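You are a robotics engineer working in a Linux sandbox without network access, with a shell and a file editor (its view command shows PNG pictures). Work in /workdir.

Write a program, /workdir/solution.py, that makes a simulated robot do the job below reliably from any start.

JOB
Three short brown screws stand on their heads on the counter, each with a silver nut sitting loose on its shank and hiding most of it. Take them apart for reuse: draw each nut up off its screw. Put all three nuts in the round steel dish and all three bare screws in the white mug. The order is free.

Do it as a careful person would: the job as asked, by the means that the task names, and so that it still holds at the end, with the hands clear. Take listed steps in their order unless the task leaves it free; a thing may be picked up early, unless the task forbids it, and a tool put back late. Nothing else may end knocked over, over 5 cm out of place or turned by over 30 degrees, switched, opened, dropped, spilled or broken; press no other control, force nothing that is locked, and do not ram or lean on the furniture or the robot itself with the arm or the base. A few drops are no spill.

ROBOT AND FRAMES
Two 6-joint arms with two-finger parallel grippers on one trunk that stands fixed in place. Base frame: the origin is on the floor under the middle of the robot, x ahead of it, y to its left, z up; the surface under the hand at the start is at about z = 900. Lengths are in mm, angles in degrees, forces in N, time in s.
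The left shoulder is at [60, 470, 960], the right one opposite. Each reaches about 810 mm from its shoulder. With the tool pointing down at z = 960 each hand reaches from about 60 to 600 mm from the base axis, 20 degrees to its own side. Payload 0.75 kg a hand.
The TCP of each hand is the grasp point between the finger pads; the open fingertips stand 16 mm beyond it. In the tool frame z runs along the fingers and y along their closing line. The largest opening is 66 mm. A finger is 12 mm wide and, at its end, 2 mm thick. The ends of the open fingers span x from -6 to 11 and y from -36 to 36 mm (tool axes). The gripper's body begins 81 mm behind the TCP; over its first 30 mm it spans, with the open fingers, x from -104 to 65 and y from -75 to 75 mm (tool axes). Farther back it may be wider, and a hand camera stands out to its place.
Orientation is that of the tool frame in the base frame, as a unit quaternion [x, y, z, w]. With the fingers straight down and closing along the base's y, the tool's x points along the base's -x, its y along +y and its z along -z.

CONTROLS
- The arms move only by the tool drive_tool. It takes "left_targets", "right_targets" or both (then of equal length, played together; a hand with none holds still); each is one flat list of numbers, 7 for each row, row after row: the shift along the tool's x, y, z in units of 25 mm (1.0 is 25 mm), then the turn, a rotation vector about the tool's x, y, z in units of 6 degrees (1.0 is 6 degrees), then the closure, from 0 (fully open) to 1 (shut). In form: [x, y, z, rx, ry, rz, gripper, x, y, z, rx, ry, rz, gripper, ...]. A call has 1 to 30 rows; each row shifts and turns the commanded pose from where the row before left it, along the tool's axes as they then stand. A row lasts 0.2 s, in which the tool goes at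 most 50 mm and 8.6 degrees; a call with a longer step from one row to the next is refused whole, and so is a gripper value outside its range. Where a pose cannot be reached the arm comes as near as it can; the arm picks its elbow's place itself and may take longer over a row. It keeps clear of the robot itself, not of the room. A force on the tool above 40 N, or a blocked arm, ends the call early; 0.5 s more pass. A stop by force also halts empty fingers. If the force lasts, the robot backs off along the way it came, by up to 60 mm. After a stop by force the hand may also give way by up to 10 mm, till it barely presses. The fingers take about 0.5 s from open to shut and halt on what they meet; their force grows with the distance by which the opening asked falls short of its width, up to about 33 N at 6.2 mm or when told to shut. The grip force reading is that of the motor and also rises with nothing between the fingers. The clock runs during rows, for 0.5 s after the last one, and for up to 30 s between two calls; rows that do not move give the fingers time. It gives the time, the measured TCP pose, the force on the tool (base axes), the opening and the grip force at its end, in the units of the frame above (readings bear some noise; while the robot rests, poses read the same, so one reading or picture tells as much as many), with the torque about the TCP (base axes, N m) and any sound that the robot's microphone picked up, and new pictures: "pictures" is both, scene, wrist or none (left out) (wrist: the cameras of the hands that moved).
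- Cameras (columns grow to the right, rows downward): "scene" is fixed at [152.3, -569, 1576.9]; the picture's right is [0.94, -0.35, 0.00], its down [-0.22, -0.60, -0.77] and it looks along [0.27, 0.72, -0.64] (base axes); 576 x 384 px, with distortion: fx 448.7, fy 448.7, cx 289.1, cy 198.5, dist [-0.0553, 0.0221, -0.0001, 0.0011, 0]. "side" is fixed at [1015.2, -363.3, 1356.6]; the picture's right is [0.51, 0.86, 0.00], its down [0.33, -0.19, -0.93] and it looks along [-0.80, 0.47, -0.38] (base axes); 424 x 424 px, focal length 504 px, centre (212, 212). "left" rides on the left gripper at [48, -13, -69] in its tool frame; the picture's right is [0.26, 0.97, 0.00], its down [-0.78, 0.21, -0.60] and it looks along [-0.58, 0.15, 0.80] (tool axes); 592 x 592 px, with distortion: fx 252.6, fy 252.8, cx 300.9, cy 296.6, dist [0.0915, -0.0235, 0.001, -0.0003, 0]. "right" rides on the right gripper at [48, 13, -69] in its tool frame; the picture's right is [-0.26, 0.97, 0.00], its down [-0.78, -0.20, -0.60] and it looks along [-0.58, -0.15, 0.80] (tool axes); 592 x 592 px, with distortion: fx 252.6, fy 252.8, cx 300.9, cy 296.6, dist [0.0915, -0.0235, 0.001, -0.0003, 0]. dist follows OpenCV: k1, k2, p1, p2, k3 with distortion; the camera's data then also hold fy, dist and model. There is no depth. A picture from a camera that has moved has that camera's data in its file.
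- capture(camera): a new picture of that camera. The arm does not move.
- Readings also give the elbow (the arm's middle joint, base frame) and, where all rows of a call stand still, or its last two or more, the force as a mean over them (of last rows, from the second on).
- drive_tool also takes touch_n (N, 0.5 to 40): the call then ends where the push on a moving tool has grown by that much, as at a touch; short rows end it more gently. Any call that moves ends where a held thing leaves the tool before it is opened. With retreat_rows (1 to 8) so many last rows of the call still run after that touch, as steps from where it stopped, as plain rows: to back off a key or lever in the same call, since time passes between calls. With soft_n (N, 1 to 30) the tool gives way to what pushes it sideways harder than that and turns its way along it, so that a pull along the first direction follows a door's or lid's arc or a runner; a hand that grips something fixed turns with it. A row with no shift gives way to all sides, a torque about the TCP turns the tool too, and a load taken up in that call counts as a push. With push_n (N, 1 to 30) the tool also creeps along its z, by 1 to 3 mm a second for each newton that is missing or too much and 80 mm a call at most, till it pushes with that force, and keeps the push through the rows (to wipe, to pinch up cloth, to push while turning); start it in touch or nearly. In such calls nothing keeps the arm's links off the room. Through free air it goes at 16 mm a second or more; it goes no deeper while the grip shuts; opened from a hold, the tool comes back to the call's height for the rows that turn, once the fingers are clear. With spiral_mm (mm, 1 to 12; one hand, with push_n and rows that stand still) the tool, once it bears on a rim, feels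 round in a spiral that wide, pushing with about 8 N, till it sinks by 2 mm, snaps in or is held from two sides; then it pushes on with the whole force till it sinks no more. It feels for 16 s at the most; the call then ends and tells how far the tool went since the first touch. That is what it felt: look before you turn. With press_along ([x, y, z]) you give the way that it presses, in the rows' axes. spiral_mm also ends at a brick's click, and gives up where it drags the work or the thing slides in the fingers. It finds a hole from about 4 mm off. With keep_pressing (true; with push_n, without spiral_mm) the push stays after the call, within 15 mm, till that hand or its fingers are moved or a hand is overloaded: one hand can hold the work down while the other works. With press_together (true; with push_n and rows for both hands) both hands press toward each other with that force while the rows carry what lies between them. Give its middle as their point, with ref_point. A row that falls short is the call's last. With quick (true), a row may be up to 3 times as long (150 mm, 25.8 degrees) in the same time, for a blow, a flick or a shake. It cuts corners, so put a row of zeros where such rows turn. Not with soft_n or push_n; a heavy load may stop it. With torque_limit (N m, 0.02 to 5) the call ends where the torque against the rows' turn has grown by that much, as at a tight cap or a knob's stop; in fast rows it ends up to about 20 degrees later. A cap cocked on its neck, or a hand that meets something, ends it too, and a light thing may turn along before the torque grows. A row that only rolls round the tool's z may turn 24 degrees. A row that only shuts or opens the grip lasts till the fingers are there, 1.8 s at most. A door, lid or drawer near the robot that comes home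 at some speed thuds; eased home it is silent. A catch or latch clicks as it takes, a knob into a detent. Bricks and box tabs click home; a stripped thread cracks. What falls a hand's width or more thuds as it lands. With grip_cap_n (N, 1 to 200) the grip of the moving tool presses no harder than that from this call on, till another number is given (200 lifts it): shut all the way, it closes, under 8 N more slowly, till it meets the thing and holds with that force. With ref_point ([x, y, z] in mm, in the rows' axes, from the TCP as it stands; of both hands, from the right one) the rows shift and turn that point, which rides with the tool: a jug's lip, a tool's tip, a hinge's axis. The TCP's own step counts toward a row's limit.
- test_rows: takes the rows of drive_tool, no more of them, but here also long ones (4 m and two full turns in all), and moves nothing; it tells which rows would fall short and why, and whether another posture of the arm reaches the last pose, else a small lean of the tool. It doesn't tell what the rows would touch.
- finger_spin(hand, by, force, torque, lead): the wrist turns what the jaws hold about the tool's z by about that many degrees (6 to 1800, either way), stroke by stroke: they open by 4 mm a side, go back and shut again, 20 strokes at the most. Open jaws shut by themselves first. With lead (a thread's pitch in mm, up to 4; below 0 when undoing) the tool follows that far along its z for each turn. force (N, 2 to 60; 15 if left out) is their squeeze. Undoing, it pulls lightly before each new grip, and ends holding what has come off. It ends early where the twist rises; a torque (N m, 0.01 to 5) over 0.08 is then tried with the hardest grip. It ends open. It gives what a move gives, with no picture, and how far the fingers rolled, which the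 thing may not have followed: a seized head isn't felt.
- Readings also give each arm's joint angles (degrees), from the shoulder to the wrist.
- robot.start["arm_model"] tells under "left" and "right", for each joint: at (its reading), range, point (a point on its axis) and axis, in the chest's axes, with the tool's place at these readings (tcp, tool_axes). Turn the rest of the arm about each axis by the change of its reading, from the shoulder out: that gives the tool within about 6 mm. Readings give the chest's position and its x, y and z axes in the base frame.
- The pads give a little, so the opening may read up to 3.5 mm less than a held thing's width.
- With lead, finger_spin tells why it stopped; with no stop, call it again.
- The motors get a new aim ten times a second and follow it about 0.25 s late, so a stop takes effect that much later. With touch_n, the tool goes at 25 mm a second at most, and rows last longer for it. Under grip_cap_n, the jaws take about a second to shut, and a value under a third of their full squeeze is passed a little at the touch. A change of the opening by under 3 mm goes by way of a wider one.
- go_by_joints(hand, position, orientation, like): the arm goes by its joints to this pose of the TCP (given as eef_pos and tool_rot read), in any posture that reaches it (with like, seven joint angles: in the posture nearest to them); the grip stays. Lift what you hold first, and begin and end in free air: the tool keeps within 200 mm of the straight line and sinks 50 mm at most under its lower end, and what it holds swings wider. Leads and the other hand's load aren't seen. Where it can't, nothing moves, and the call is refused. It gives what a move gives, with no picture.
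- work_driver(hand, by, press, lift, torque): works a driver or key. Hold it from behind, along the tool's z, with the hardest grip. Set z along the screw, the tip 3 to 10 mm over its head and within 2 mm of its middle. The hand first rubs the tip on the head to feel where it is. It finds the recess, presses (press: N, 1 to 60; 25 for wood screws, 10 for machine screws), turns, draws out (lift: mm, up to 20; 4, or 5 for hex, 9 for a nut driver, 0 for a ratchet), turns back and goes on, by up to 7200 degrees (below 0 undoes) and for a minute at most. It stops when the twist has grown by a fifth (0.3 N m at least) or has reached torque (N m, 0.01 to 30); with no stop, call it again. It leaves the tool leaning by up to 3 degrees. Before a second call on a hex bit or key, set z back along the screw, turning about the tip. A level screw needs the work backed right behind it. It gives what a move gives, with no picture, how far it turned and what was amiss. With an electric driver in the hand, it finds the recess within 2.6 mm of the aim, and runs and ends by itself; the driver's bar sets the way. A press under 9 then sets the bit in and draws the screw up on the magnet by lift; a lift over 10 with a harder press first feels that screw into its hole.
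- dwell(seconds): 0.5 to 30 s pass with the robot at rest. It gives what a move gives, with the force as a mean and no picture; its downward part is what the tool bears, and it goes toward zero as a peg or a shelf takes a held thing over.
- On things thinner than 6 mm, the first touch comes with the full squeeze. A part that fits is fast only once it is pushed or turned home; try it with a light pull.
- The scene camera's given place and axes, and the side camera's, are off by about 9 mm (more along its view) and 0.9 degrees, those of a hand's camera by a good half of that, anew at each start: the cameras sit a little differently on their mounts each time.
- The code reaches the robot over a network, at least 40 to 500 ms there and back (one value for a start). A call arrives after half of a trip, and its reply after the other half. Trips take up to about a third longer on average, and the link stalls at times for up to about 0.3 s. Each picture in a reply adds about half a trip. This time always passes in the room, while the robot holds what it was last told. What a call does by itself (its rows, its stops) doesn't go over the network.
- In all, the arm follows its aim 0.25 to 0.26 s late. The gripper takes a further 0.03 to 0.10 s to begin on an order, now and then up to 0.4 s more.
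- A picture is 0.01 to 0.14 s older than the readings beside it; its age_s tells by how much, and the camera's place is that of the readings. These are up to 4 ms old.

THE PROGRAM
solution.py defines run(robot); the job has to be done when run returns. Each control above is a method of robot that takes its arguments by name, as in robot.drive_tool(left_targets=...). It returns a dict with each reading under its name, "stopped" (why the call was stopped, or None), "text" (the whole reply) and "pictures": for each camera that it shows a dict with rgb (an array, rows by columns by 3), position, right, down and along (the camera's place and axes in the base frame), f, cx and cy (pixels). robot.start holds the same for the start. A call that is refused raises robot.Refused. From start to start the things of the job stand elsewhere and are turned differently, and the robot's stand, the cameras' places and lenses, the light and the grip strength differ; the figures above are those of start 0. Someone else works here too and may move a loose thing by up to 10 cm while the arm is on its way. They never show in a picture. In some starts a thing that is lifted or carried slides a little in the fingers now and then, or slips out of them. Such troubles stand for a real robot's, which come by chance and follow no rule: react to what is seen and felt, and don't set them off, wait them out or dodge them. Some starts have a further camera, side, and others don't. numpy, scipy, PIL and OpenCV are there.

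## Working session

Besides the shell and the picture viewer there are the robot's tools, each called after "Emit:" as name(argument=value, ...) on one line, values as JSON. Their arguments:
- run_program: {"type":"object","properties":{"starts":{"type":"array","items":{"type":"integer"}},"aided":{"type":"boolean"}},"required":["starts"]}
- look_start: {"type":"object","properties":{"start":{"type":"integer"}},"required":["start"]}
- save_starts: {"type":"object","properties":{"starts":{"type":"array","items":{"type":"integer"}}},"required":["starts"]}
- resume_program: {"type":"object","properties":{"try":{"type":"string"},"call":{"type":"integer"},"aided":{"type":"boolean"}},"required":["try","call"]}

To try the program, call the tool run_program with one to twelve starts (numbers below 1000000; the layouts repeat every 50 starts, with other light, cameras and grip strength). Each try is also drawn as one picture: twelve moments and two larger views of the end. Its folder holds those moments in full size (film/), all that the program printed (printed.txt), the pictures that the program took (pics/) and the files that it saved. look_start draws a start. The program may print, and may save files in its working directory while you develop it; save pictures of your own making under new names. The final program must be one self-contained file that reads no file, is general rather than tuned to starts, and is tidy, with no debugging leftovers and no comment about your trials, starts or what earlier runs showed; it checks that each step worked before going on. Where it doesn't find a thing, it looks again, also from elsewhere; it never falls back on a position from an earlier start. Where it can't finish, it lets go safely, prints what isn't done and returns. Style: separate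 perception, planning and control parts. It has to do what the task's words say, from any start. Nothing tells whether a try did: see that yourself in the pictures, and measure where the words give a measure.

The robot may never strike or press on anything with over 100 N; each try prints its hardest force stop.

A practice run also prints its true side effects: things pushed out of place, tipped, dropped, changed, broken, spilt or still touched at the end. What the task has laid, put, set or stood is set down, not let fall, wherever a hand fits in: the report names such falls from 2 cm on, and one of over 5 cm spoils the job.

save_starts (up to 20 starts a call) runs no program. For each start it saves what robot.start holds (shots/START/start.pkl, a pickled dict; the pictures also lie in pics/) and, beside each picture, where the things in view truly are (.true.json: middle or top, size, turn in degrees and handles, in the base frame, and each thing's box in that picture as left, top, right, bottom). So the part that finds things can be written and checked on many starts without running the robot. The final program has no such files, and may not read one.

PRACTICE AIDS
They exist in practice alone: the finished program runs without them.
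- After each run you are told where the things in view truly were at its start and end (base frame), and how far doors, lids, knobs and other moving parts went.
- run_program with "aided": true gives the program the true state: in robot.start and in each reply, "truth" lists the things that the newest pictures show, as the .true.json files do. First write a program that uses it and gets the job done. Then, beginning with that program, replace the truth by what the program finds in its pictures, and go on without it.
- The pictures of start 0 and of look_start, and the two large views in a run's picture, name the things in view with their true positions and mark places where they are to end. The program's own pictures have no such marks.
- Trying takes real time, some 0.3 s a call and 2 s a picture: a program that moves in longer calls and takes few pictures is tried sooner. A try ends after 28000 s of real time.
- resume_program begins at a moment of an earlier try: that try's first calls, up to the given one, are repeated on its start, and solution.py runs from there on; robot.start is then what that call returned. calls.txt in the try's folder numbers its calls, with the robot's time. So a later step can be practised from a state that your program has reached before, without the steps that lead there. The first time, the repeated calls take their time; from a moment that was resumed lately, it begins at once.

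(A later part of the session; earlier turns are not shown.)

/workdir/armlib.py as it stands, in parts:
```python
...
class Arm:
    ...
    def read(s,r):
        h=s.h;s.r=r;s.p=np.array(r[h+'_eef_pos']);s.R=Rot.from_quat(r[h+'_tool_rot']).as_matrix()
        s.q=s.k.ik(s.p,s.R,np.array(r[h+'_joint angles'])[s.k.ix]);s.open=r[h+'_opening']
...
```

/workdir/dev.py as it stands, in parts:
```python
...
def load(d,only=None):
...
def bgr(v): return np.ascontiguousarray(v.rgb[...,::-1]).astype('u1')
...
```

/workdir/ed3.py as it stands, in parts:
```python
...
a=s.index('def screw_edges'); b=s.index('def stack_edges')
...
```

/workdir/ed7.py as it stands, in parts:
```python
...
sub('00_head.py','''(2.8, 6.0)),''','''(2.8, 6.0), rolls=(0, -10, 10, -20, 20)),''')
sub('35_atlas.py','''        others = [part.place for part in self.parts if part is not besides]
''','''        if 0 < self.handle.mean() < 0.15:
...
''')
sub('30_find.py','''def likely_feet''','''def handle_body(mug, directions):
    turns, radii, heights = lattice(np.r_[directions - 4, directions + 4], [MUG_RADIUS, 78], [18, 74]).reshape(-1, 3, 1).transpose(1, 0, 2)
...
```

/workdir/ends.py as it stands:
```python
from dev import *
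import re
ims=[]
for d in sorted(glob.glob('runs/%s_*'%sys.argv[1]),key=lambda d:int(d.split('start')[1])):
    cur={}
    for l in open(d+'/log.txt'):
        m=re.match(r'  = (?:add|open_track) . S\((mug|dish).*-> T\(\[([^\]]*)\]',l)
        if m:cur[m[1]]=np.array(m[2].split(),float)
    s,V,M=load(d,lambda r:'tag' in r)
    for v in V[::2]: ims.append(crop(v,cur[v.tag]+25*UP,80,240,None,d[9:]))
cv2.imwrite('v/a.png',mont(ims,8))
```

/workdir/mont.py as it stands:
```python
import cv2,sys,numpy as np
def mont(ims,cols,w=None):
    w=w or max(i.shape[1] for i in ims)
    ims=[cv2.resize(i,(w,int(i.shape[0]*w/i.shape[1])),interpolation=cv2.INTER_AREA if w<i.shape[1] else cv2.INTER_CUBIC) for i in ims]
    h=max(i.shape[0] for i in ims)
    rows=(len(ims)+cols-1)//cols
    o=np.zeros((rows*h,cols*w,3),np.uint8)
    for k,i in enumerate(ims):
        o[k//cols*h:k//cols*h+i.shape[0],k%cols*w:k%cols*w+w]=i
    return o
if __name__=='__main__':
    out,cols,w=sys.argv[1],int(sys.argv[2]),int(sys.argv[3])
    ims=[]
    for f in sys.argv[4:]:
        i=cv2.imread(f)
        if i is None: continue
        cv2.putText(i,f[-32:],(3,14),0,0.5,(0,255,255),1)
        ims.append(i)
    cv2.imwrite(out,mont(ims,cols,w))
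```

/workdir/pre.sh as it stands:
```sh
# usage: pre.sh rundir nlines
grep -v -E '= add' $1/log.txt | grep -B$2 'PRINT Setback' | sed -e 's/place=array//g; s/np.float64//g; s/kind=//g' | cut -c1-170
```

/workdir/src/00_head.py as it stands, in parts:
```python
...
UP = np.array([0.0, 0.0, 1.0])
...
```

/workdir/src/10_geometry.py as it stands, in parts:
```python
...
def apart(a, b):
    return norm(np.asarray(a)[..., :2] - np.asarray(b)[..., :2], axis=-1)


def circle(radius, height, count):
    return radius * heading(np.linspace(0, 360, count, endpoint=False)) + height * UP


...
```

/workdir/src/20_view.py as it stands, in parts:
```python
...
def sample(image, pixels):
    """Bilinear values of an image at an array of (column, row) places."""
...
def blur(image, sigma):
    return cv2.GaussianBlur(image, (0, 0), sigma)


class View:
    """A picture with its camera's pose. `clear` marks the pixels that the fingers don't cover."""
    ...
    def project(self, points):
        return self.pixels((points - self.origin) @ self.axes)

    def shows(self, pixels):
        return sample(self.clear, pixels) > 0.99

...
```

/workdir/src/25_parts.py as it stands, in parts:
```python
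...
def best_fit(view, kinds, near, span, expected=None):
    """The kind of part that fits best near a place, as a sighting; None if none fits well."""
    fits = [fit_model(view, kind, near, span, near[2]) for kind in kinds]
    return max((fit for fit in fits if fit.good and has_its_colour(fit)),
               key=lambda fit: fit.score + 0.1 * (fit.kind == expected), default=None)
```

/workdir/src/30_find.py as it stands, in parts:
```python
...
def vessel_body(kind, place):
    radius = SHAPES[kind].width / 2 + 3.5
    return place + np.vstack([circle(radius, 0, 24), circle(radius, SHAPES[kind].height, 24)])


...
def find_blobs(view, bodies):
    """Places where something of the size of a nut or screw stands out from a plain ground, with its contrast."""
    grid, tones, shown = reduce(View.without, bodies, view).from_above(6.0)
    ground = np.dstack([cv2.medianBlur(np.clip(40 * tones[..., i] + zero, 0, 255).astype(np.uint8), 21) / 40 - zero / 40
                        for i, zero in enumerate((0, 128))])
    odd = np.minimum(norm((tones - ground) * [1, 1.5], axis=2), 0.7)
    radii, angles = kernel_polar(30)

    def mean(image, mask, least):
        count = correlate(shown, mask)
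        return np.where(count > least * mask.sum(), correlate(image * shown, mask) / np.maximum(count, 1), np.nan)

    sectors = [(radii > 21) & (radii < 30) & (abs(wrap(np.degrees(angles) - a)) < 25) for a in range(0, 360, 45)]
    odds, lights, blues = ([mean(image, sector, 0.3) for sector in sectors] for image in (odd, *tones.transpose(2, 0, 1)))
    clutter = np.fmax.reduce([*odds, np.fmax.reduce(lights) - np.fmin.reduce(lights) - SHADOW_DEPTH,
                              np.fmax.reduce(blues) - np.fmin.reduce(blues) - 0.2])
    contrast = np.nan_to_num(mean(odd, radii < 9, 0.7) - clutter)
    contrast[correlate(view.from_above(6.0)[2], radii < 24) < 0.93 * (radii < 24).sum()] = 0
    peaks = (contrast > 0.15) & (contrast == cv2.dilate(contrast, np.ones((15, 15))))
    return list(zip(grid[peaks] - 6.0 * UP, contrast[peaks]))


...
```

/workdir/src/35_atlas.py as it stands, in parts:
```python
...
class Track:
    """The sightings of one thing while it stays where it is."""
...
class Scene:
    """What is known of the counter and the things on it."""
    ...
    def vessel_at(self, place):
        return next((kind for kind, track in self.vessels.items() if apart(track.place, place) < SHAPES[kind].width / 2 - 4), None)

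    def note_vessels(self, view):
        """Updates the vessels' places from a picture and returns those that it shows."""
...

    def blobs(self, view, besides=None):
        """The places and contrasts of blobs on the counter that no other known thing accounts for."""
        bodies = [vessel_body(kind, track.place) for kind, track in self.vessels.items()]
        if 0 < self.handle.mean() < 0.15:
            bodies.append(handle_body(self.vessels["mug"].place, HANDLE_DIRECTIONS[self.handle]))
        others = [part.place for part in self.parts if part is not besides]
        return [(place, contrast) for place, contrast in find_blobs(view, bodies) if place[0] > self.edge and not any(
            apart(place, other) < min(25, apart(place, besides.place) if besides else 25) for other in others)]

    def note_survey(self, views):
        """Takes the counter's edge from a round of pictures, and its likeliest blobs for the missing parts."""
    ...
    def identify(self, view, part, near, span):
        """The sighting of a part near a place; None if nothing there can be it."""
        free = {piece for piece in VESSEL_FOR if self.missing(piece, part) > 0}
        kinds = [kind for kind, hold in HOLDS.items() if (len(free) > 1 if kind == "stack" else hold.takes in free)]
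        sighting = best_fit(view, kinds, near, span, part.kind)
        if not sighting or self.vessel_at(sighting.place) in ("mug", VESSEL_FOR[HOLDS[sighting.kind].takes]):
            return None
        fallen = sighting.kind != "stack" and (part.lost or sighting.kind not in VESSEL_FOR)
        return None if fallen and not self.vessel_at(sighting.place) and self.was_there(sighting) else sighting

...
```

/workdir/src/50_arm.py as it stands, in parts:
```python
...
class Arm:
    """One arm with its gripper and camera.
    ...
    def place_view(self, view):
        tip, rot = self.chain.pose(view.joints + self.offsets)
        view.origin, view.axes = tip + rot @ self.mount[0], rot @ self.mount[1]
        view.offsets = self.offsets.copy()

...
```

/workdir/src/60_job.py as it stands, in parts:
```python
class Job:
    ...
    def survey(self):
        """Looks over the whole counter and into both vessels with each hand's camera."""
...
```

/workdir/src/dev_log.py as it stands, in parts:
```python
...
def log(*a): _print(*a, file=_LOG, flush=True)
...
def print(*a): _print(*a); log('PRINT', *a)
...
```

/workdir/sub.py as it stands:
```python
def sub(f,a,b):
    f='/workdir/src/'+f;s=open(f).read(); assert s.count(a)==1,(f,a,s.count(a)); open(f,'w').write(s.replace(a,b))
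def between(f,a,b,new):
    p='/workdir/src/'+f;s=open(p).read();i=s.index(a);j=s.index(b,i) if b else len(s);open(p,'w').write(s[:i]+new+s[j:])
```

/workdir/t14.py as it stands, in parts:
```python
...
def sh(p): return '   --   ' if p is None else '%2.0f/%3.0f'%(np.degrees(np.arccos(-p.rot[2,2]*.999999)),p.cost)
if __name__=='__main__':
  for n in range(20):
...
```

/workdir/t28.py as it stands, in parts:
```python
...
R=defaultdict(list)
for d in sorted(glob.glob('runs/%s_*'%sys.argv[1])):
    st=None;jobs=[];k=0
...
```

```bash
cd /workdir; python3 ends.py 015; grep -n "identify\|SCENE\|PRINT\|set_down\|was_there" runs/015_start113/log.txt | cut -c1-150 | head -50; for s in 101 102 115; do sh pre.sh runs/015_start$s 3; grep -A12 "PRINT Setback" runs/015_start$s/log.txt | grep -m1 "fit"; done
```

```text
48:SCENE P(stack [ 495.2 -207.3  900. ] sb0) P(stack [494.    1.4 900. ] sb0) P(stack [448.4 215.6 900. ] sb0) 285.0 [  0.   4.   8. 172. 176. 180. 18
60:  = identify . . P(stack [448.4 215.6 900. ] sb0) . . -> S(stack [449.6 215.  898.5] 0.72) cpu 1.0
119:  = identify . . P(screw [448.6 213.4 900. ] sb0) . . -> S(screw [450.  214.2 898.4] 0.76) cpu 0.4
164:> set_down . left Pose([369.   12.  912.9] yaw -56 tilt 5 cost 10)
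183:  = identify . . P(screw [369.   12.9 900. ] sb0) . . -> S(screw [370.9  13.5 898.2] 0.59) cpu 0.7
244:  = was_there . S(nut on edge [469.6  11.8 898.2] 0.58) -> False cpu 0.0
245:  = identify . . P(stack [494.    1.4 900. ] sb0) . . -> S(nut on edge [469.6  11.8 898.2] 0.58) cpu 0.9
248:PRINT Setback with a nut on edge: there's no room to take it.
263:  = was_there . S(nut on edge [469.2  13.6 901.9] 0.56) -> False cpu 0.0
264:  = identify . . P(nut on edge [469.2  12.4 899.7] sb1) . . -> S(nut on edge [469.2  13.6 901.9] 0.56) cpu 1.0
267:PRINT Setback with a nut on edge: there's no room to take it.
281:  = identify . . P(stack [ 495.2 -207.3  900. ] sb0) . . -> S(stack [ 491.8 -202.2  898.1] 0.69) cpu 0.9
320:> set_down . right Pose([369.   72.  905.2] yaw 30 tilt 20 cost 15)
341:  = identify . . P(nut [368.3  72.2 900. ] sb0) . . -> S(nut [368.9  73.9 898.1] 0.64) cpu 0.9
399:  = identify . . P(screw [ 492.1 -201.8  900. ] sb0) . . -> S(screw [ 490.6 -202.3  898.4] 0.72) cpu 0.4
458:  = was_there . S(nut on edge [469.7  14.  901.2] 0.54) -> False cpu 0.0
459:  = identify . . P(nut on edge [469.7  13.  900.2] sb2) . . -> S(nut on edge [469.7  14.  901.2] 0.54) cpu 1.0
462:PRINT Setback with a nut on edge: there's no room to take it.
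477:  = was_there . S(nut on edge [467.9  15.2 901.9] 0.49) -> False cpu 0.0
478:  = identify . . P(nut on edge [470.   13.6 900.2] sb3) . . -> S(nut on edge [467.9  15.2 901.9] 0.49) cpu 0.9
481:PRINT Setback with a nut on edge: there's no room to take it.
527:SCENE P(stack [508.  -6. 900.] sb0) 282.0 [172. 176. 188.]
540:  = identify . . P(stack [508.  -6. 900.] sb0) . . -> None cpu 1.6
551:  = identify . . P(stack [508.  -6. 900.] sb0) . . -> None cpu 1.1
591:SCENE P(stack [ 360.5 -193.8  900. ] sb0) 283.0 [172. 176. 188.]
604:  = identify . . P(stack [ 360.5 -193.8  900. ] sb0) . . -> S(stack [ 363.1 -193.7  898. ] 0.72) cpu 0.8
642:> set_down . right Pose([367.   72.  905.7] yaw 30 tilt 20 cost 15)
660:  = identify . . P(nut [368.7  75.  900. ] sb0) . . -> S(nut [367.4  71.9 898.1] 0.63) cpu 0.4
718:  = identify . . P(screw [ 362.8 -193.5  900. ] sb0) . . -> S(screw [ 363.4 -193.5  898. ] 0.70) cpu 0.4
777:PRINT All nuts are in the dish.
778:PRINT All screws are in the mug.
   move r t 362.1 [368.5 -41.2 950.5] err [ 0.  -0.1 -3.9] F [18.7, 24.7, 4.4] op 25.9  
   view 64 right
      fit 64 screw near [368.5 -41.2 899.5] -> [374.4 -48.2 898.5] score 0.04 share 1.00 yaw 0 [0.01 0.01]
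PRINT Setback with a screw: it isn't where it was.
      fit 65 screw near [342.  38. 900.] -> [342.2  37.2 900.9] score 0.66 share 1.00 yaw 0 [-1.01 -0.4 ]
   move r t 403.7 [305.1 -22.6 950.3] err [ 0.3 -0.2 -0.1] F [11.4, 23.1, 3.9] op 25.9  
   view 73 right
      fit 73 screw near [305.1 -22.6 899.3] -> [299.3 -14.5 901.2] score 0.06 share 0.90 yaw 0 [-0.04 -0.02]
PRINT Setback with a screw: it isn't where it was.
      fit 74 screw near [252.  12. 900.] -> [250.8  13.5 898.2] score 0.78 share 1.00 yaw 0 [-1.36 -0.59]
   move l t 249.3 [393.9 261.6 950.8] err [ 0.7 -0.3  0.6] F [1.9, -2.0, 6.3] op 25.8  
   view 45 left
      fit 45 screw near [393.9 261.6 899.8] -> [392.9 267.5 898. ] score 0.02 share 1.00 yaw 0 [0.1  0.04]
PRINT Setback with a screw: it isn't where it was.
      fit 46 screw near [346. 258. 900.] -> [340.4 261.6 898. ] score 0.75 share 1.00 yaw 0 [-1.54 -0.46]
```

View /workdir/v/a.png

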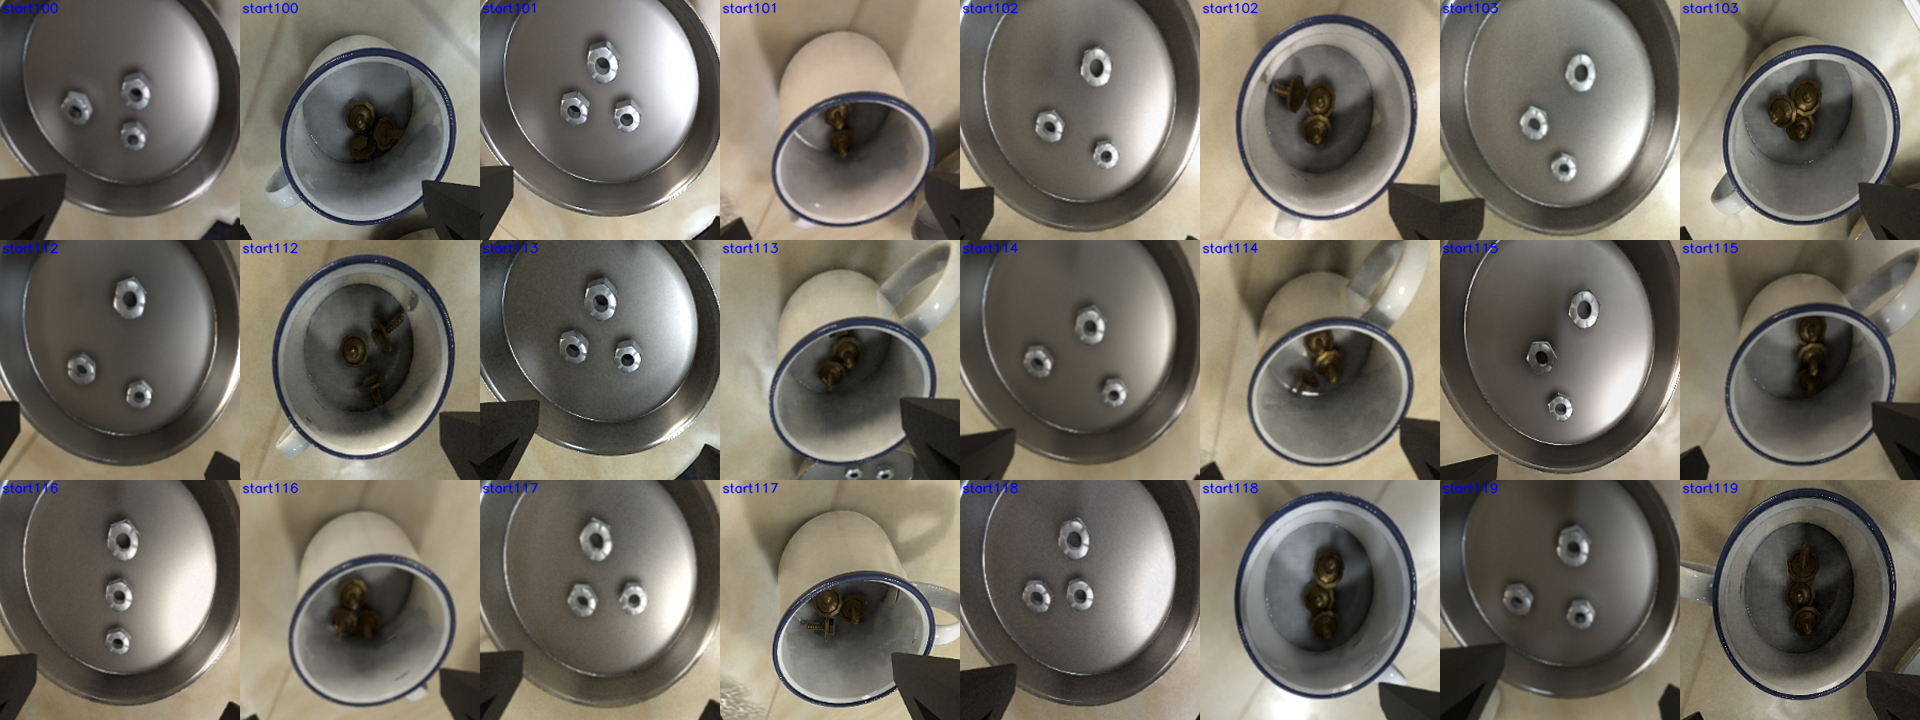

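```bash
cd /workdir && head -60 runs/015_start113/log.txt | grep -v move | cut -c1-140; cat > t31.py <<'EOF'
from dev import *
import re
d=sys.argv[1];ns=eval(sys.argv[2])
s,V,M=load(d,ns);ims=[]
ves=eval(sys.argv[3])
for v in V:
    im=bgr(v)
    for p,c in find_blobs(v,[vessel_body(k,np.array(p,float)) for k,p in ves.items()]):
        u=v.project(p+6*UP).astype(int);cv2.circle(im,tuple(u),14,(0,0,255),1);cv2.putText(im,'%.2f'%(c*(300/norm(p-v.origin))**3),tuple(u+[10,-10]),0,.6,(255,0,0),2)
    cv2.putText(im,str(v.n),(5,25),0,1,(255,0,0),2)
    ims.append(cv2.resize(im,(400,400),interpolation=cv2.INTER_AREA))
cv2.imwrite('v/a.png',mont(ims,4))
EOF
```

```text
   view 0 left
   view 1 right
> survey .
   grip r t 14.0 (66.0,) 65.9 0.1 [ 330.2 -329.6 1129.1]  
   view 2 right
   view 3 right
   view 4 right
  = open_track . S(mug [ 474.6 -101.2  905.8] 0.65) -> T([ 471.7 -102.1  900.2] n1) cpu 0.0
  = open_track . S(dish [546.5  57.1 874.5] 0.56) -> T([544.7  69.4 899.2] n1) cpu 0.0
   view 5 right
  = add . S(mug [470.8 -93.1 909.1] 0.58) T([472.5 -92.  901.2] n2) -> T([472.5 -92.  901.2] n2) cpu 0.0 [ 0.    0.    0.    0.    0.    0. 
   view 6 right
  = add . S(mug [469.9 -91.  891. ] 0.65) T([463.7 -77.7 901.1] n3) -> T([463.7 -77.7 901.1] n3) cpu 0.0 [ 0.    0.    0.    0.    0.    0. 
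  = add . S(dish [525.1  69.9 874.1] 0.56) T([521.3  93.8 898.6] n2) -> T([521.3  93.8 898.6] n2) cpu 0.0 [ 0.    0.    0.    0.    0.    0.
   view 7 right
  = add . S(dish [515.1  89.  901. ] 0.65) T([514.6  87.6 898.7] n3) -> T([514.6  87.6 898.7] n3) cpu 0.0 [ 0.    0.    0.    0.    0.    0.
   grip l t 36.8 (66.0,) 65.9 0.1 [ 317.7  381.7 1146.6]  
   view 8 left
   view 9 left
  = add . S(dish [522.7  75.1 904.1] 0.64) T([517.9  84.5 898.6] n4) -> T([517.9  84.5 898.6] n4) cpu 0.0 [-0.05 -0.05  0.1  -0.49  0.98 -0.
   view 10 left
  = add . S(dish [520.2  81.9 899.3] 0.69) T([518.2  83.7 898.5] n5) -> T([518.2  83.7 898.5] n5) cpu 0.0 [-0.09 -0.07  0.08 -0.33  1.27  0.
   view 11 left
  = add . S(dish [516.   86.9 899.1] 0.70) T([517.9  83.6 898.6] n6) -> T([517.9  83.6 898.6] n6) cpu 0.0 [-0.11 -0.04  0.07 -0.33  1.14 -0.
   view 12 left
  = add . S(mug [461.2 -75.9 898.3] 0.76) T([462.3 -75.6 901.3] n4) -> T([462.3 -75.6 901.3] n4) cpu 0.0 [-0.29 -0.21 -0.03 -0.09  1.32 -0.5
  = add . S(dish [518.4  77.2 892.6] 0.60) T([518.1  82.4 898.5] n7) -> T([518.1  82.4 898.5] n7) cpu 0.0 [-0.32 -0.32  0.   -0.11  1.23 -0.
   view 13 left
  = add . S(dish [517.   80.  898.7] 0.68) T([519.1  80.8 898.6] n8) -> T([519.1  80.8 898.6] n8) cpu 0.0 [-0.35 -0.25  0.01 -0.15  0.96 -0.
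SCENE P(stack [ 495.2 -207.3  900. ] sb0) P(stack [494.    1.4 900. ] sb0) P(stack [448.4 215.6 900. ] sb0) 285.0 [  0.   4.   8. 172. 176. 
> put_away . P(stack [448.4 215.6 900. ] sb0)
  = plan_storing L L(nut 16.0 [0. 0. 2.]) . -> Pose([493.2  95.8 918.2] yaw -40 tilt 10 cost 11) cpu 0.0
> inspect . left P(stack [448.4 215.6 900. ] sb0)
   grip l t 73.7 (66.0,) 65.9 0.1 [ 496.8  119.8 1053.3]  
   view 14 left
      fit 14 stack near [448. 216. 900.] -> [449.6 215.  898.5] score 0.72 share 1.00 yaw 3 [-0.05  0.24]
      fit 14 nut near [448. 216. 900.] -> [450.  214.6 901.5] score 0.76 share 1.00 yaw 3 [-0.12  0.23]
      fit 14 nut on edge near [448. 216. 900.] -> [449.1 214.9 897.9] score 0.49 share 1.00 yaw 61 [0.   0.28]
      fit 14 screw near [448. 216. 900.] -> [449.5 215.4 903.6] score 0.57 share 1.00 yaw 0 [0.01 0.24]
      fit 14 lying screw near [448. 216. 900.] -> [444.7 214.  898. ] score 0.46 share 1.00 yaw 288 [-0.45 -0.02]
  = identify . . P(stack [448.4 215.6 900. ] sb0) . . -> S(stack [449.6 215.  898.5] 0.72) cpu 1.0
```

```bash
cd /workdir && cat > t31.py <<'EOF'
from dev import *
import re
from types import SimpleNamespace as NS
def replay(d,ns):
    s,V,M=load(d,ns)
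    arms=[Arm(NS(start=s),k) for k in('left','right')];S=Scene(arms)
    for v in V:
        v.arm=arms[v.side=='right'];v.arm.mount=v.mount;v.arm.place_view(v);S.note_vessels(v)
    return S,V
if __name__=='__main__':
  S,V=replay(sys.argv[1],eval(sys.argv[2]));ims=[]
  for v in V:
    v.arm.place_view(v);im=bgr(v)
    for k,t in S.vessels.items(): cv2.polylines(im,[cv2.convexHull(v.project(vessel_body(k,t.place)).astype(np.int32))],True,(0,255,0),1)
    for p,c in S.blobs(v):
        u=v.project(p+6*UP).astype(int);cv2.circle(im,tuple(u),14,(0,0,255),1);cv2.putText(im,'%.2f'%(c*(300/norm(p-v.origin))**3),tuple(u+[10,-10]),0,.6,(255,0,0),2)
    cv2.putText(im,str(v.n),(5,25),0,1,(255,0,0),2)
    ims.append(cv2.resize(im,(400,400),interpolation=cv2.INTER_AREA))
  cv2.imwrite('v/a.png',mont(ims,4))
EOF
python3 t31.py runs/015_start113 "range(2,14)"
```

```text
(no output)
```

View /workdir/v/a.png

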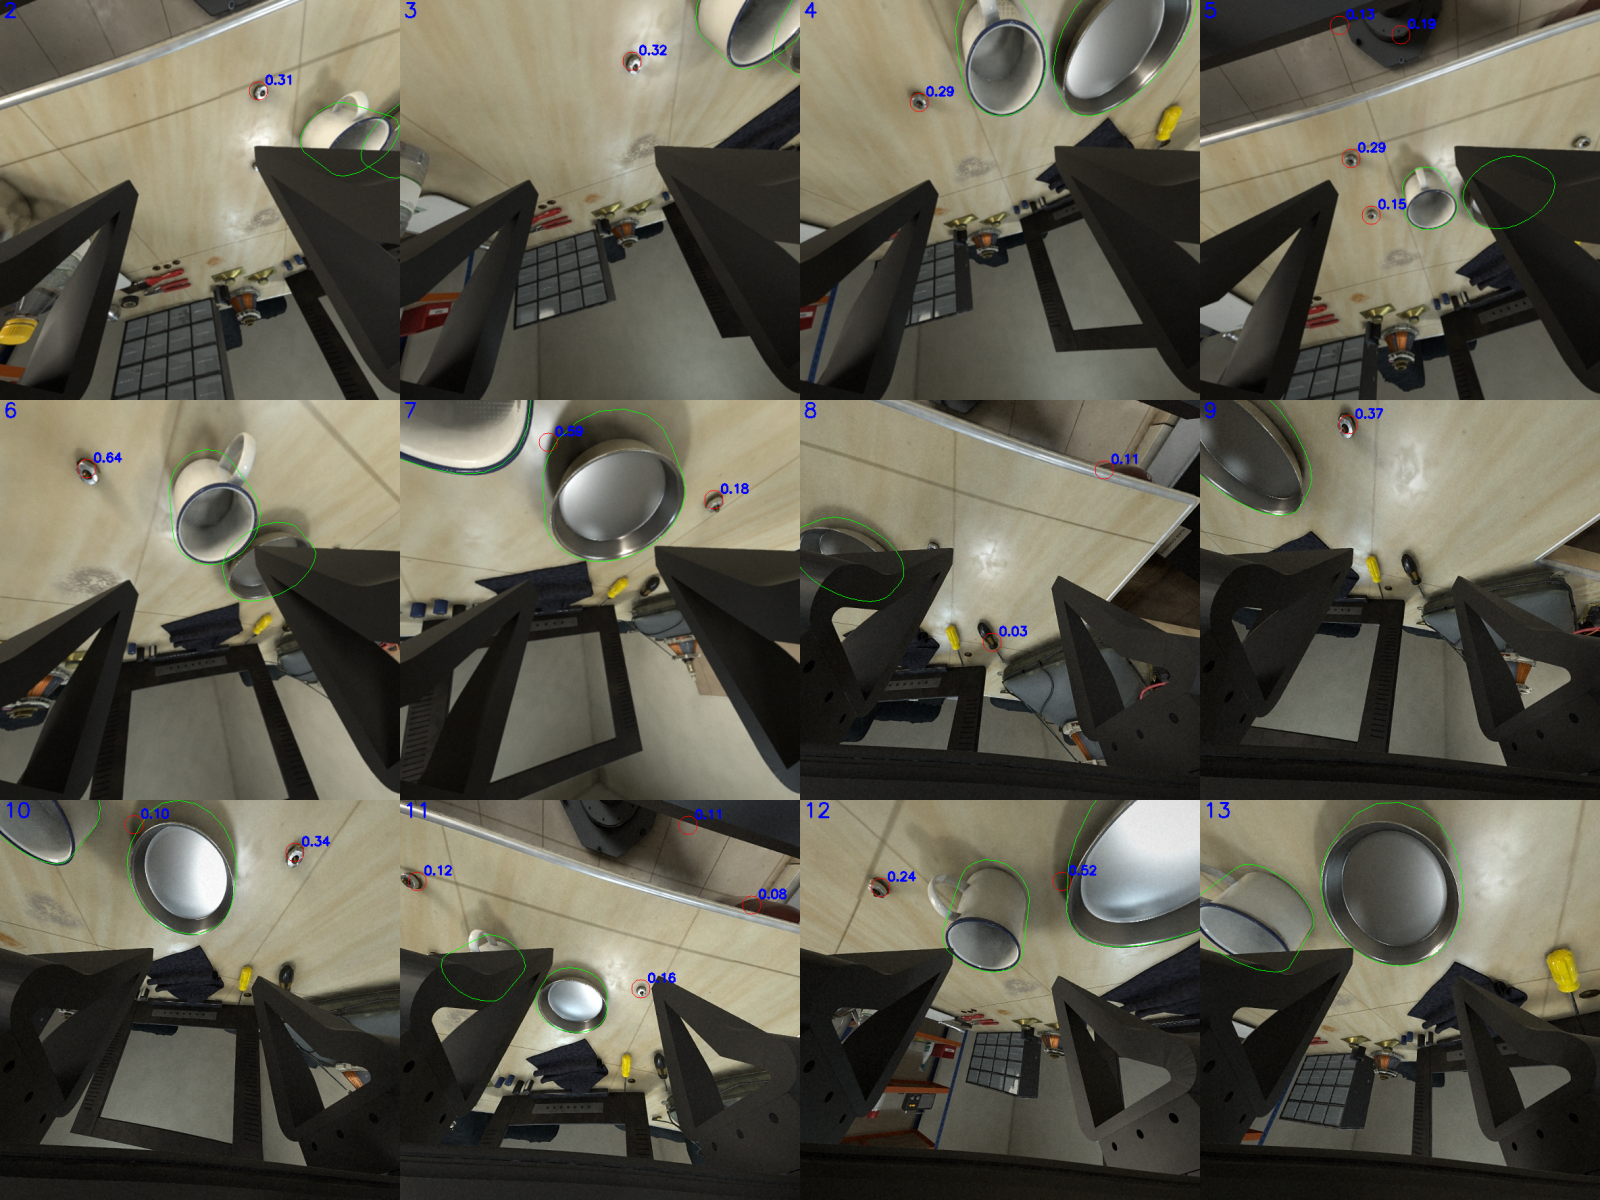

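```bash
cd /workdir && cat > t32.py <<'EOF'
from t31 import *
import os
from multiprocessing import Pool
def one(d):
    f=d+'/survey.pkl'
    if not os.path.exists(f):
        n=[int(l.split()[1]) for l in open(d+'/log.txt').read().split('> survey')[1].split('SCENE')[0].splitlines() if l.startswith('   view')]
        S,V=replay(d,n)
        for v in V:v.arm.place_view(v)
        S.note_survey(V)
        pickle.dump(({v.n:(v.origin,v.axes) for v in V},{k:t.place for k,t in S.vessels.items()},S.handle,S.edge),open(f,'wb'))
    P,ves,h,e=pickle.load(open(f,'rb'));s,V,M=load(d,list(P))
    S=Scene([]);S.vessels={k:Track(p) for k,p in ves.items()};S.handle=h;S.edge=e;B=[]
    for v in V:
        v.origin,v.axes=P[v.n];B+=[(p,c*(300/norm(p-v.origin))**3,c) for p,c in S.blobs(v)]
    out=[]
    while B and len(out)<5:
        p,w,c=map(np.array,zip(*B));near=(apart(p[:,None],p)<30)*w;b=near[near.sum(1).argmax()]
        out.append('(%d,%d) %.2f n%d'%(*(b@p/b.sum())[:2],b.sum(),(b>0).sum()));B=[x for x,y in zip(B,b) if not y]
    return d[5:]+' h%.2f '%h.mean()+' | '.join(out[1:])
for r in Pool(2).imap(one,sorted(glob.glob('runs/%s_*'%sys.argv[1]))):print(r)
EOF
python3 - <<'EOF'
from sub import *
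sub('30_find.py','''    contrast = np.nan_to_num(mean(odd, radii < 9, 0.7) - clutter)
''','''    sharpness = mean(norm(tones - blur(tones, 1.5), axis=2), radii < 11, 0.7)
    contrast = np.nan_to_num(np.minimum(mean(odd, radii < 9, 0.7) - clutter, 4 * (sharpness - 0.03)))
''')
sub('35_atlas.py','''    def blobs(self, view, besides=None):
        """The places and contrasts of blobs on the counter that no other known thing accounts for."""
        bodies =''','''    def bodies(self):
        bodies =''')
sub('35_atlas.py','''        others = [part.place for part in self.parts if part is not besides]
''','''        return bodies

    def blobs(self, view, besides=None):
        """The places and contrasts of blobs on the counter that no other known thing accounts for."""
        others = [part.place for part in self.parts if part is not besides]
''')
sub('35_atlas.py','find_blobs(view, bodies)','find_blobs(view, self.bodies())')
sub('35_atlas.py','''        sighting = best_fit(view, kinds, near, span, part.kind)
''','''        if not self.vessel_at(near):
            view = reduce(View.without, self.bodies(), view)
        sighting = best_fit(view, kinds, near, span, part.kind)
''')
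EOF
export OMP_NUM_THREADS=1; timeout 570 python3 t32.py "01[245]"
```

```text
012_start10 h0.07 (450,158) 1.36 n6 | (355,-249) 0.58 n2 | (719,328) 0.09 n2 | (688,210) 0.04 n1
012_start11 h0.04 (448,205) 1.00 n4 | (358,-200) 0.95 n3 | (468,2) 0.41 n1 | (713,380) 0.11 n3
012_start4 h1.00 (420,-206) 0.70 n4 | (549,-216) 0.57 n4 | (512,9) 0.25 n2 | (720,122) 0.08 n2
012_start5 h0.09 (498,258) 1.27 n4 | (539,-159) 1.24 n5 | (694,168) 0.05 n1
012_start6 h0.08 (376,255) 1.24 n4 | (299,-150) 1.01 n3 | (697,351) 0.26 n4 | (690,-418) 0.20 n5
012_start7 h0.09 (449,208) 0.60 n2 | (359,-196) 0.59 n2 | (720,378) 0.08 n2 | (648,338) 0.04 n1
012_start8 h0.28 (484,-259) 1.06 n5 | (354,-248) 0.55 n2 | (707,332) 0.08 n2 | (580,-230) 0.07 n1
012_start9 h0.09 (483,-207) 1.52 n4 | (355,-202) 0.75 n3 | (713,382) 0.16 n4 | (626,324) 0.05 n1
014_start62 h0.08 (441,-260) 1.09 n3 | (311,-251) 0.88 n3 | (689,342) 0.18 n5
014_start64 h0.28 (480,-253) 0.93 n5 | (353,-248) 0.52 n2 | (717,332) 0.10 n2 | (716,218) 0.03 n1
014_start65 h0.12 (308,-142) 1.09 n4 | (392,258) 0.95 n3 | (697,-437) 0.23 n4 | (666,436) 0.15 n3
014_start66 h0.18 (447,255) 1.42 n4 | (360,-144) 0.98 n3 | (534,18) 0.20 n1 | (710,426) 0.03 n1
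014_start67 h0.23 (535,-210) 1.39 n5 | (409,-201) 0.69 n3 | (551,-30) 0.24 n2 | (720,247) 0.09 n2
014_start68 h0.11 (400,214) 1.18 n4 | (314,-195) 1.07 n3 | (674,390) 0.23 n5 | (594,342) 0.04 n1
015_start100 h0.12 (454,205) 1.05 n4 | (363,-199) 0.88 n4 | (660,342) 0.04 n1
015_start101 h0.03 (452,258) 1.02 n5 | (359,-148) 0.73 n3
015_start102 h0.11 (436,-203) 1.16 n3 | (310,-196) 0.99 n3 | (688,392) 0.16 n4 | (650,372) 0.04 n1
015_start103 h0.03 (494,-161) 1.36 n5 | (365,-152) 1.23 n3 | (352,-112) 0.09 n1 | (720,432) 0.03 n1
015_start112 h0.07 (396,157) 1.21 n4 | (309,-250) 1.00 n4 | (222,-8) 0.32 n1 | (675,333) 0.18 n4
015_start113 h0.11 (448,215) 1.04 n4 | (363,-195) 0.96 n4 | (501,-2) 0.88 n2 | (720,394) 0.03 n1
015_start114 h0.16 (480,-257) 1.04 n4 | (353,-250) 0.57 n2 | (476,-146) 0.29 n1 | (714,326) 0.09 n2
015_start115 h0.11 (390,259) 1.10 n3 | (306,-144) 1.04 n4 | (697,-427) 0.24 n5 | (668,439) 0.14 n3
015_start116 h0.18 (485,-145) 1.56 n5 | (356,-137) 1.01 n3 | (522,22) 0.21 n1 | (720,434) 0.07 n2
015_start117 h0.24 (491,208) 1.46 n5 | (406,-201) 0.70 n3 | (720,251) 0.27 n5 | (549,-28) 0.22 n2
015_start118 h0.04 (309,-197) 0.94 n3 | (392,214) 0.79 n3 | (673,390) 0.20 n5
015_start119 h0.16 (484,-257) 1.06 n3 | (357,-247) 0.79 n3 | (435,-213) 0.52 n2 | (720,324) 0.04 n1
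```

```bash
cd /workdir && python3 - <<'EOF'
from sub import *
sub('30_find.py','''    ground = np.dstack([cv2''','''    weights = np.dstack([shown, shown]) + 1e-9
    tones = np.where(shown[..., None], tones, blur(tones * weights, 3) / blur(weights, 3))
    ground = np.dstack([cv2''')
EOF
export OMP_NUM_THREADS=1; timeout 570 python3 t32.py "01[245]" | cut -d'|' -f1,2,3; python3 t31.py runs/012_start4 "range(2,14)"
```

```text
012_start10 h0.07 (450,158) 1.35 n6 | (355,-249) 0.58 n2 | (719,328) 0.09 n2 
012_start11 h0.04 (448,205) 1.00 n4 | (358,-200) 0.95 n3 | (713,380) 0.11 n3 
012_start4 h1.00 (420,-206) 0.68 n4 | (549,-216) 0.57 n4 | (512,4) 0.14 n1 
012_start5 h0.09 (498,258) 1.26 n4 | (539,-159) 1.24 n5 | (418,61) 0.28 n1 
012_start6 h0.08 (376,255) 1.24 n4 | (299,-150) 1.01 n3 | (697,351) 0.26 n4 
012_start7 h0.09 (449,208) 0.60 n2 | (359,-196) 0.59 n2 | (720,378) 0.08 n2 
012_start8 h0.28 (442,164) 1.07 n5 | (354,-248) 0.55 n2 | (474,-46) 0.37 n1 
012_start9 h0.09 (483,-207) 1.52 n4 | (355,-202) 0.75 n3 | (713,382) 0.17 n4 
014_start62 h0.08 (441,-260) 1.10 n3 | (311,-251) 0.88 n3 | (689,342) 0.18 n5
014_start64 h0.28 (481,-254) 0.98 n5 | (353,-248) 0.52 n2 | (717,332) 0.10 n2 
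014_start65 h0.12 (308,-142) 1.09 n4 | (392,258) 0.94 n3 | (697,-437) 0.23 n4 
014_start66 h0.18 (447,255) 1.46 n4 | (360,-144) 0.99 n3 | (534,18) 0.24 n1 
014_start67 h0.23 (536,-211) 1.35 n5 | (409,-201) 0.70 n3 | (552,-29) 0.25 n2 
014_start68 h0.11 (399,214) 1.16 n4 | (314,-195) 1.08 n3 | (673,390) 0.24 n5 
015_start100 h0.12 (454,205) 1.05 n4 | (363,-199) 0.88 n4 | (490,1) 0.58 n2 
015_start101 h0.03 (452,258) 1.03 n5 | (359,-148) 0.72 n3
015_start102 h0.11 (436,-203) 1.16 n3 | (310,-196) 0.99 n3 | (688,392) 0.16 n4 
015_start103 h0.03 (494,-161) 1.36 n5 | (365,-152) 1.23 n3 | (352,-112) 0.09 n1 
015_start112 h0.07 (396,157) 1.21 n4 | (309,-250) 1.00 n4 | (220,-6) 0.26 n1 
015_start113 h0.11 (448,215) 1.07 n4 | (363,-195) 0.95 n4 | (492,2) 0.36 n1 
015_start114 h0.16 (480,-257) 1.04 n4 | (353,-250) 0.57 n2 | (476,-146) 0.32 n1 
015_start115 h0.11 (390,259) 1.09 n3 | (306,-144) 1.03 n4 | (696,-428) 0.25 n5 
015_start116 h0.18 (485,-145) 1.56 n5 | (356,-137) 1.01 n3 | (522,22) 0.25 n1 
015_start117 h0.24 (491,208) 1.46 n5 | (406,-201) 0.67 n3 | (395,-4) 0.45 n2 
015_start118 h0.04 (309,-197) 0.94 n3 | (392,213) 0.78 n3 | (674,390) 0.22 n6
015_start119 h0.16 (484,-258) 1.15 n4 | (357,-247) 0.78 n3 | (437,-213) 0.62 n3 
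```

View /workdir/v/a.png

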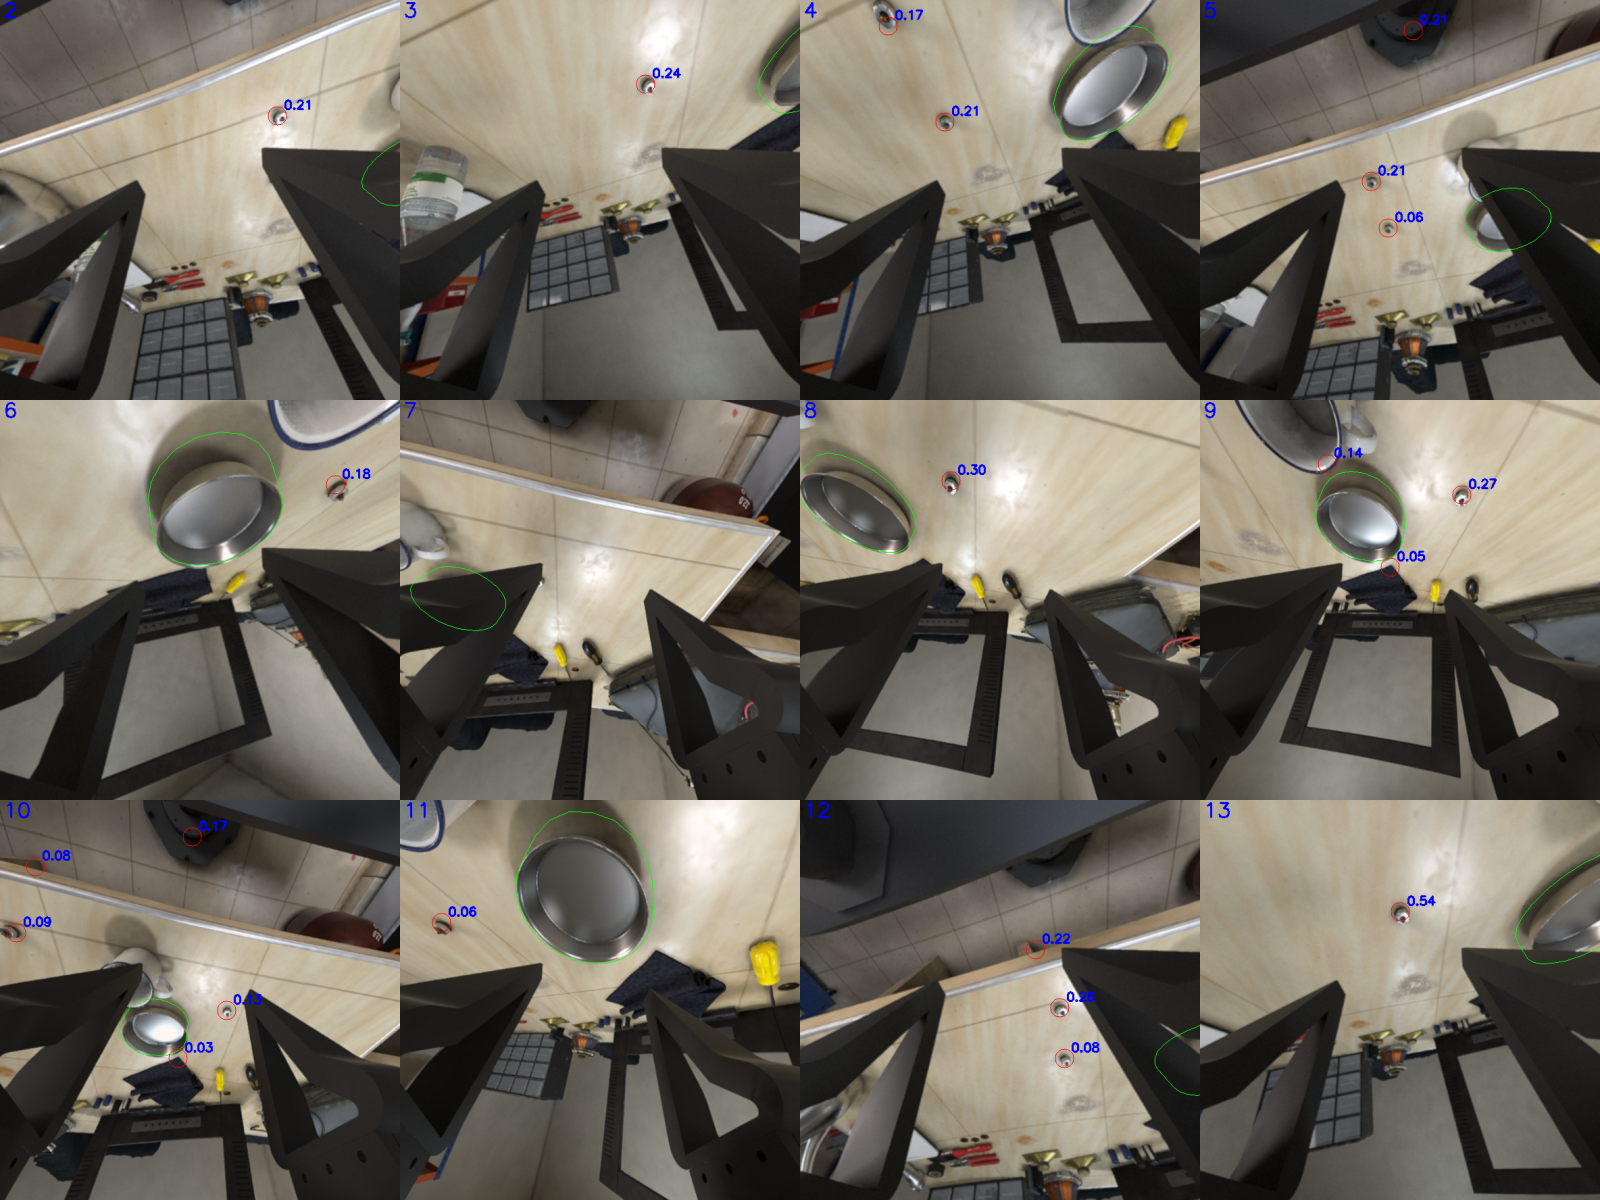

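```bash
cd /workdir && cat > t33.py <<'EOF'
from t31 import *
from multiprocessing import Pool
def one(d):
    P,ves,h,e=pickle.load(open(d+'/survey.pkl','rb'));s,V,M=load(d,list(P))
    S=Scene([]);S.vessels={k:Track(p) for k,p in ves.items()};S.handle=h;S.edge=e;B=[]
    T=np.array([[x+dx,y+dy] for x,y in((490,-210),(360,-200),(450,210)) for dx in[round((e-282)/50)*50] for dy in(-50,0,50)])
    for v in V:
        v.origin,v.axes=P[v.n];m=reduce(View.without,S.bodies(),v)
        for p,c in S.blobs(v):
            px=v.project(p+np.vstack([circle(r,6,16) for r in(3,6,9)]));sl=norm(sample(v.slopes,px),axis=-1)*m.shows(px)
            B.append((apart(T,p).min()<25,p[0],c,np.minimum(sl,.15).mean()))
    return B
B=np.array(sum(Pool(2).map(one,sorted(glob.glob('runs/01[245]_*'))),[]))
for m in B[:,0]==1,(B[:,0]==0)&(B[:,1]<600): print(m.sum(),np.percentile(B[m,2:],[0,5,25,50,75,95,100],axis=0).T.round(3).tolist())
EOF
export OMP_NUM_THREADS=1; python3 t33.py
```

```text
309 [[0.156, 0.203, 0.347, 0.403, 0.435, 0.474, 0.506], [0.05, 0.085, 0.101, 0.112, 0.12, 0.129, 0.137]]
27 [[0.154, 0.156, 0.17, 0.173, 0.209, 0.403, 0.48], [0.024, 0.028, 0.041, 0.047, 0.061, 0.092, 0.107]]
```

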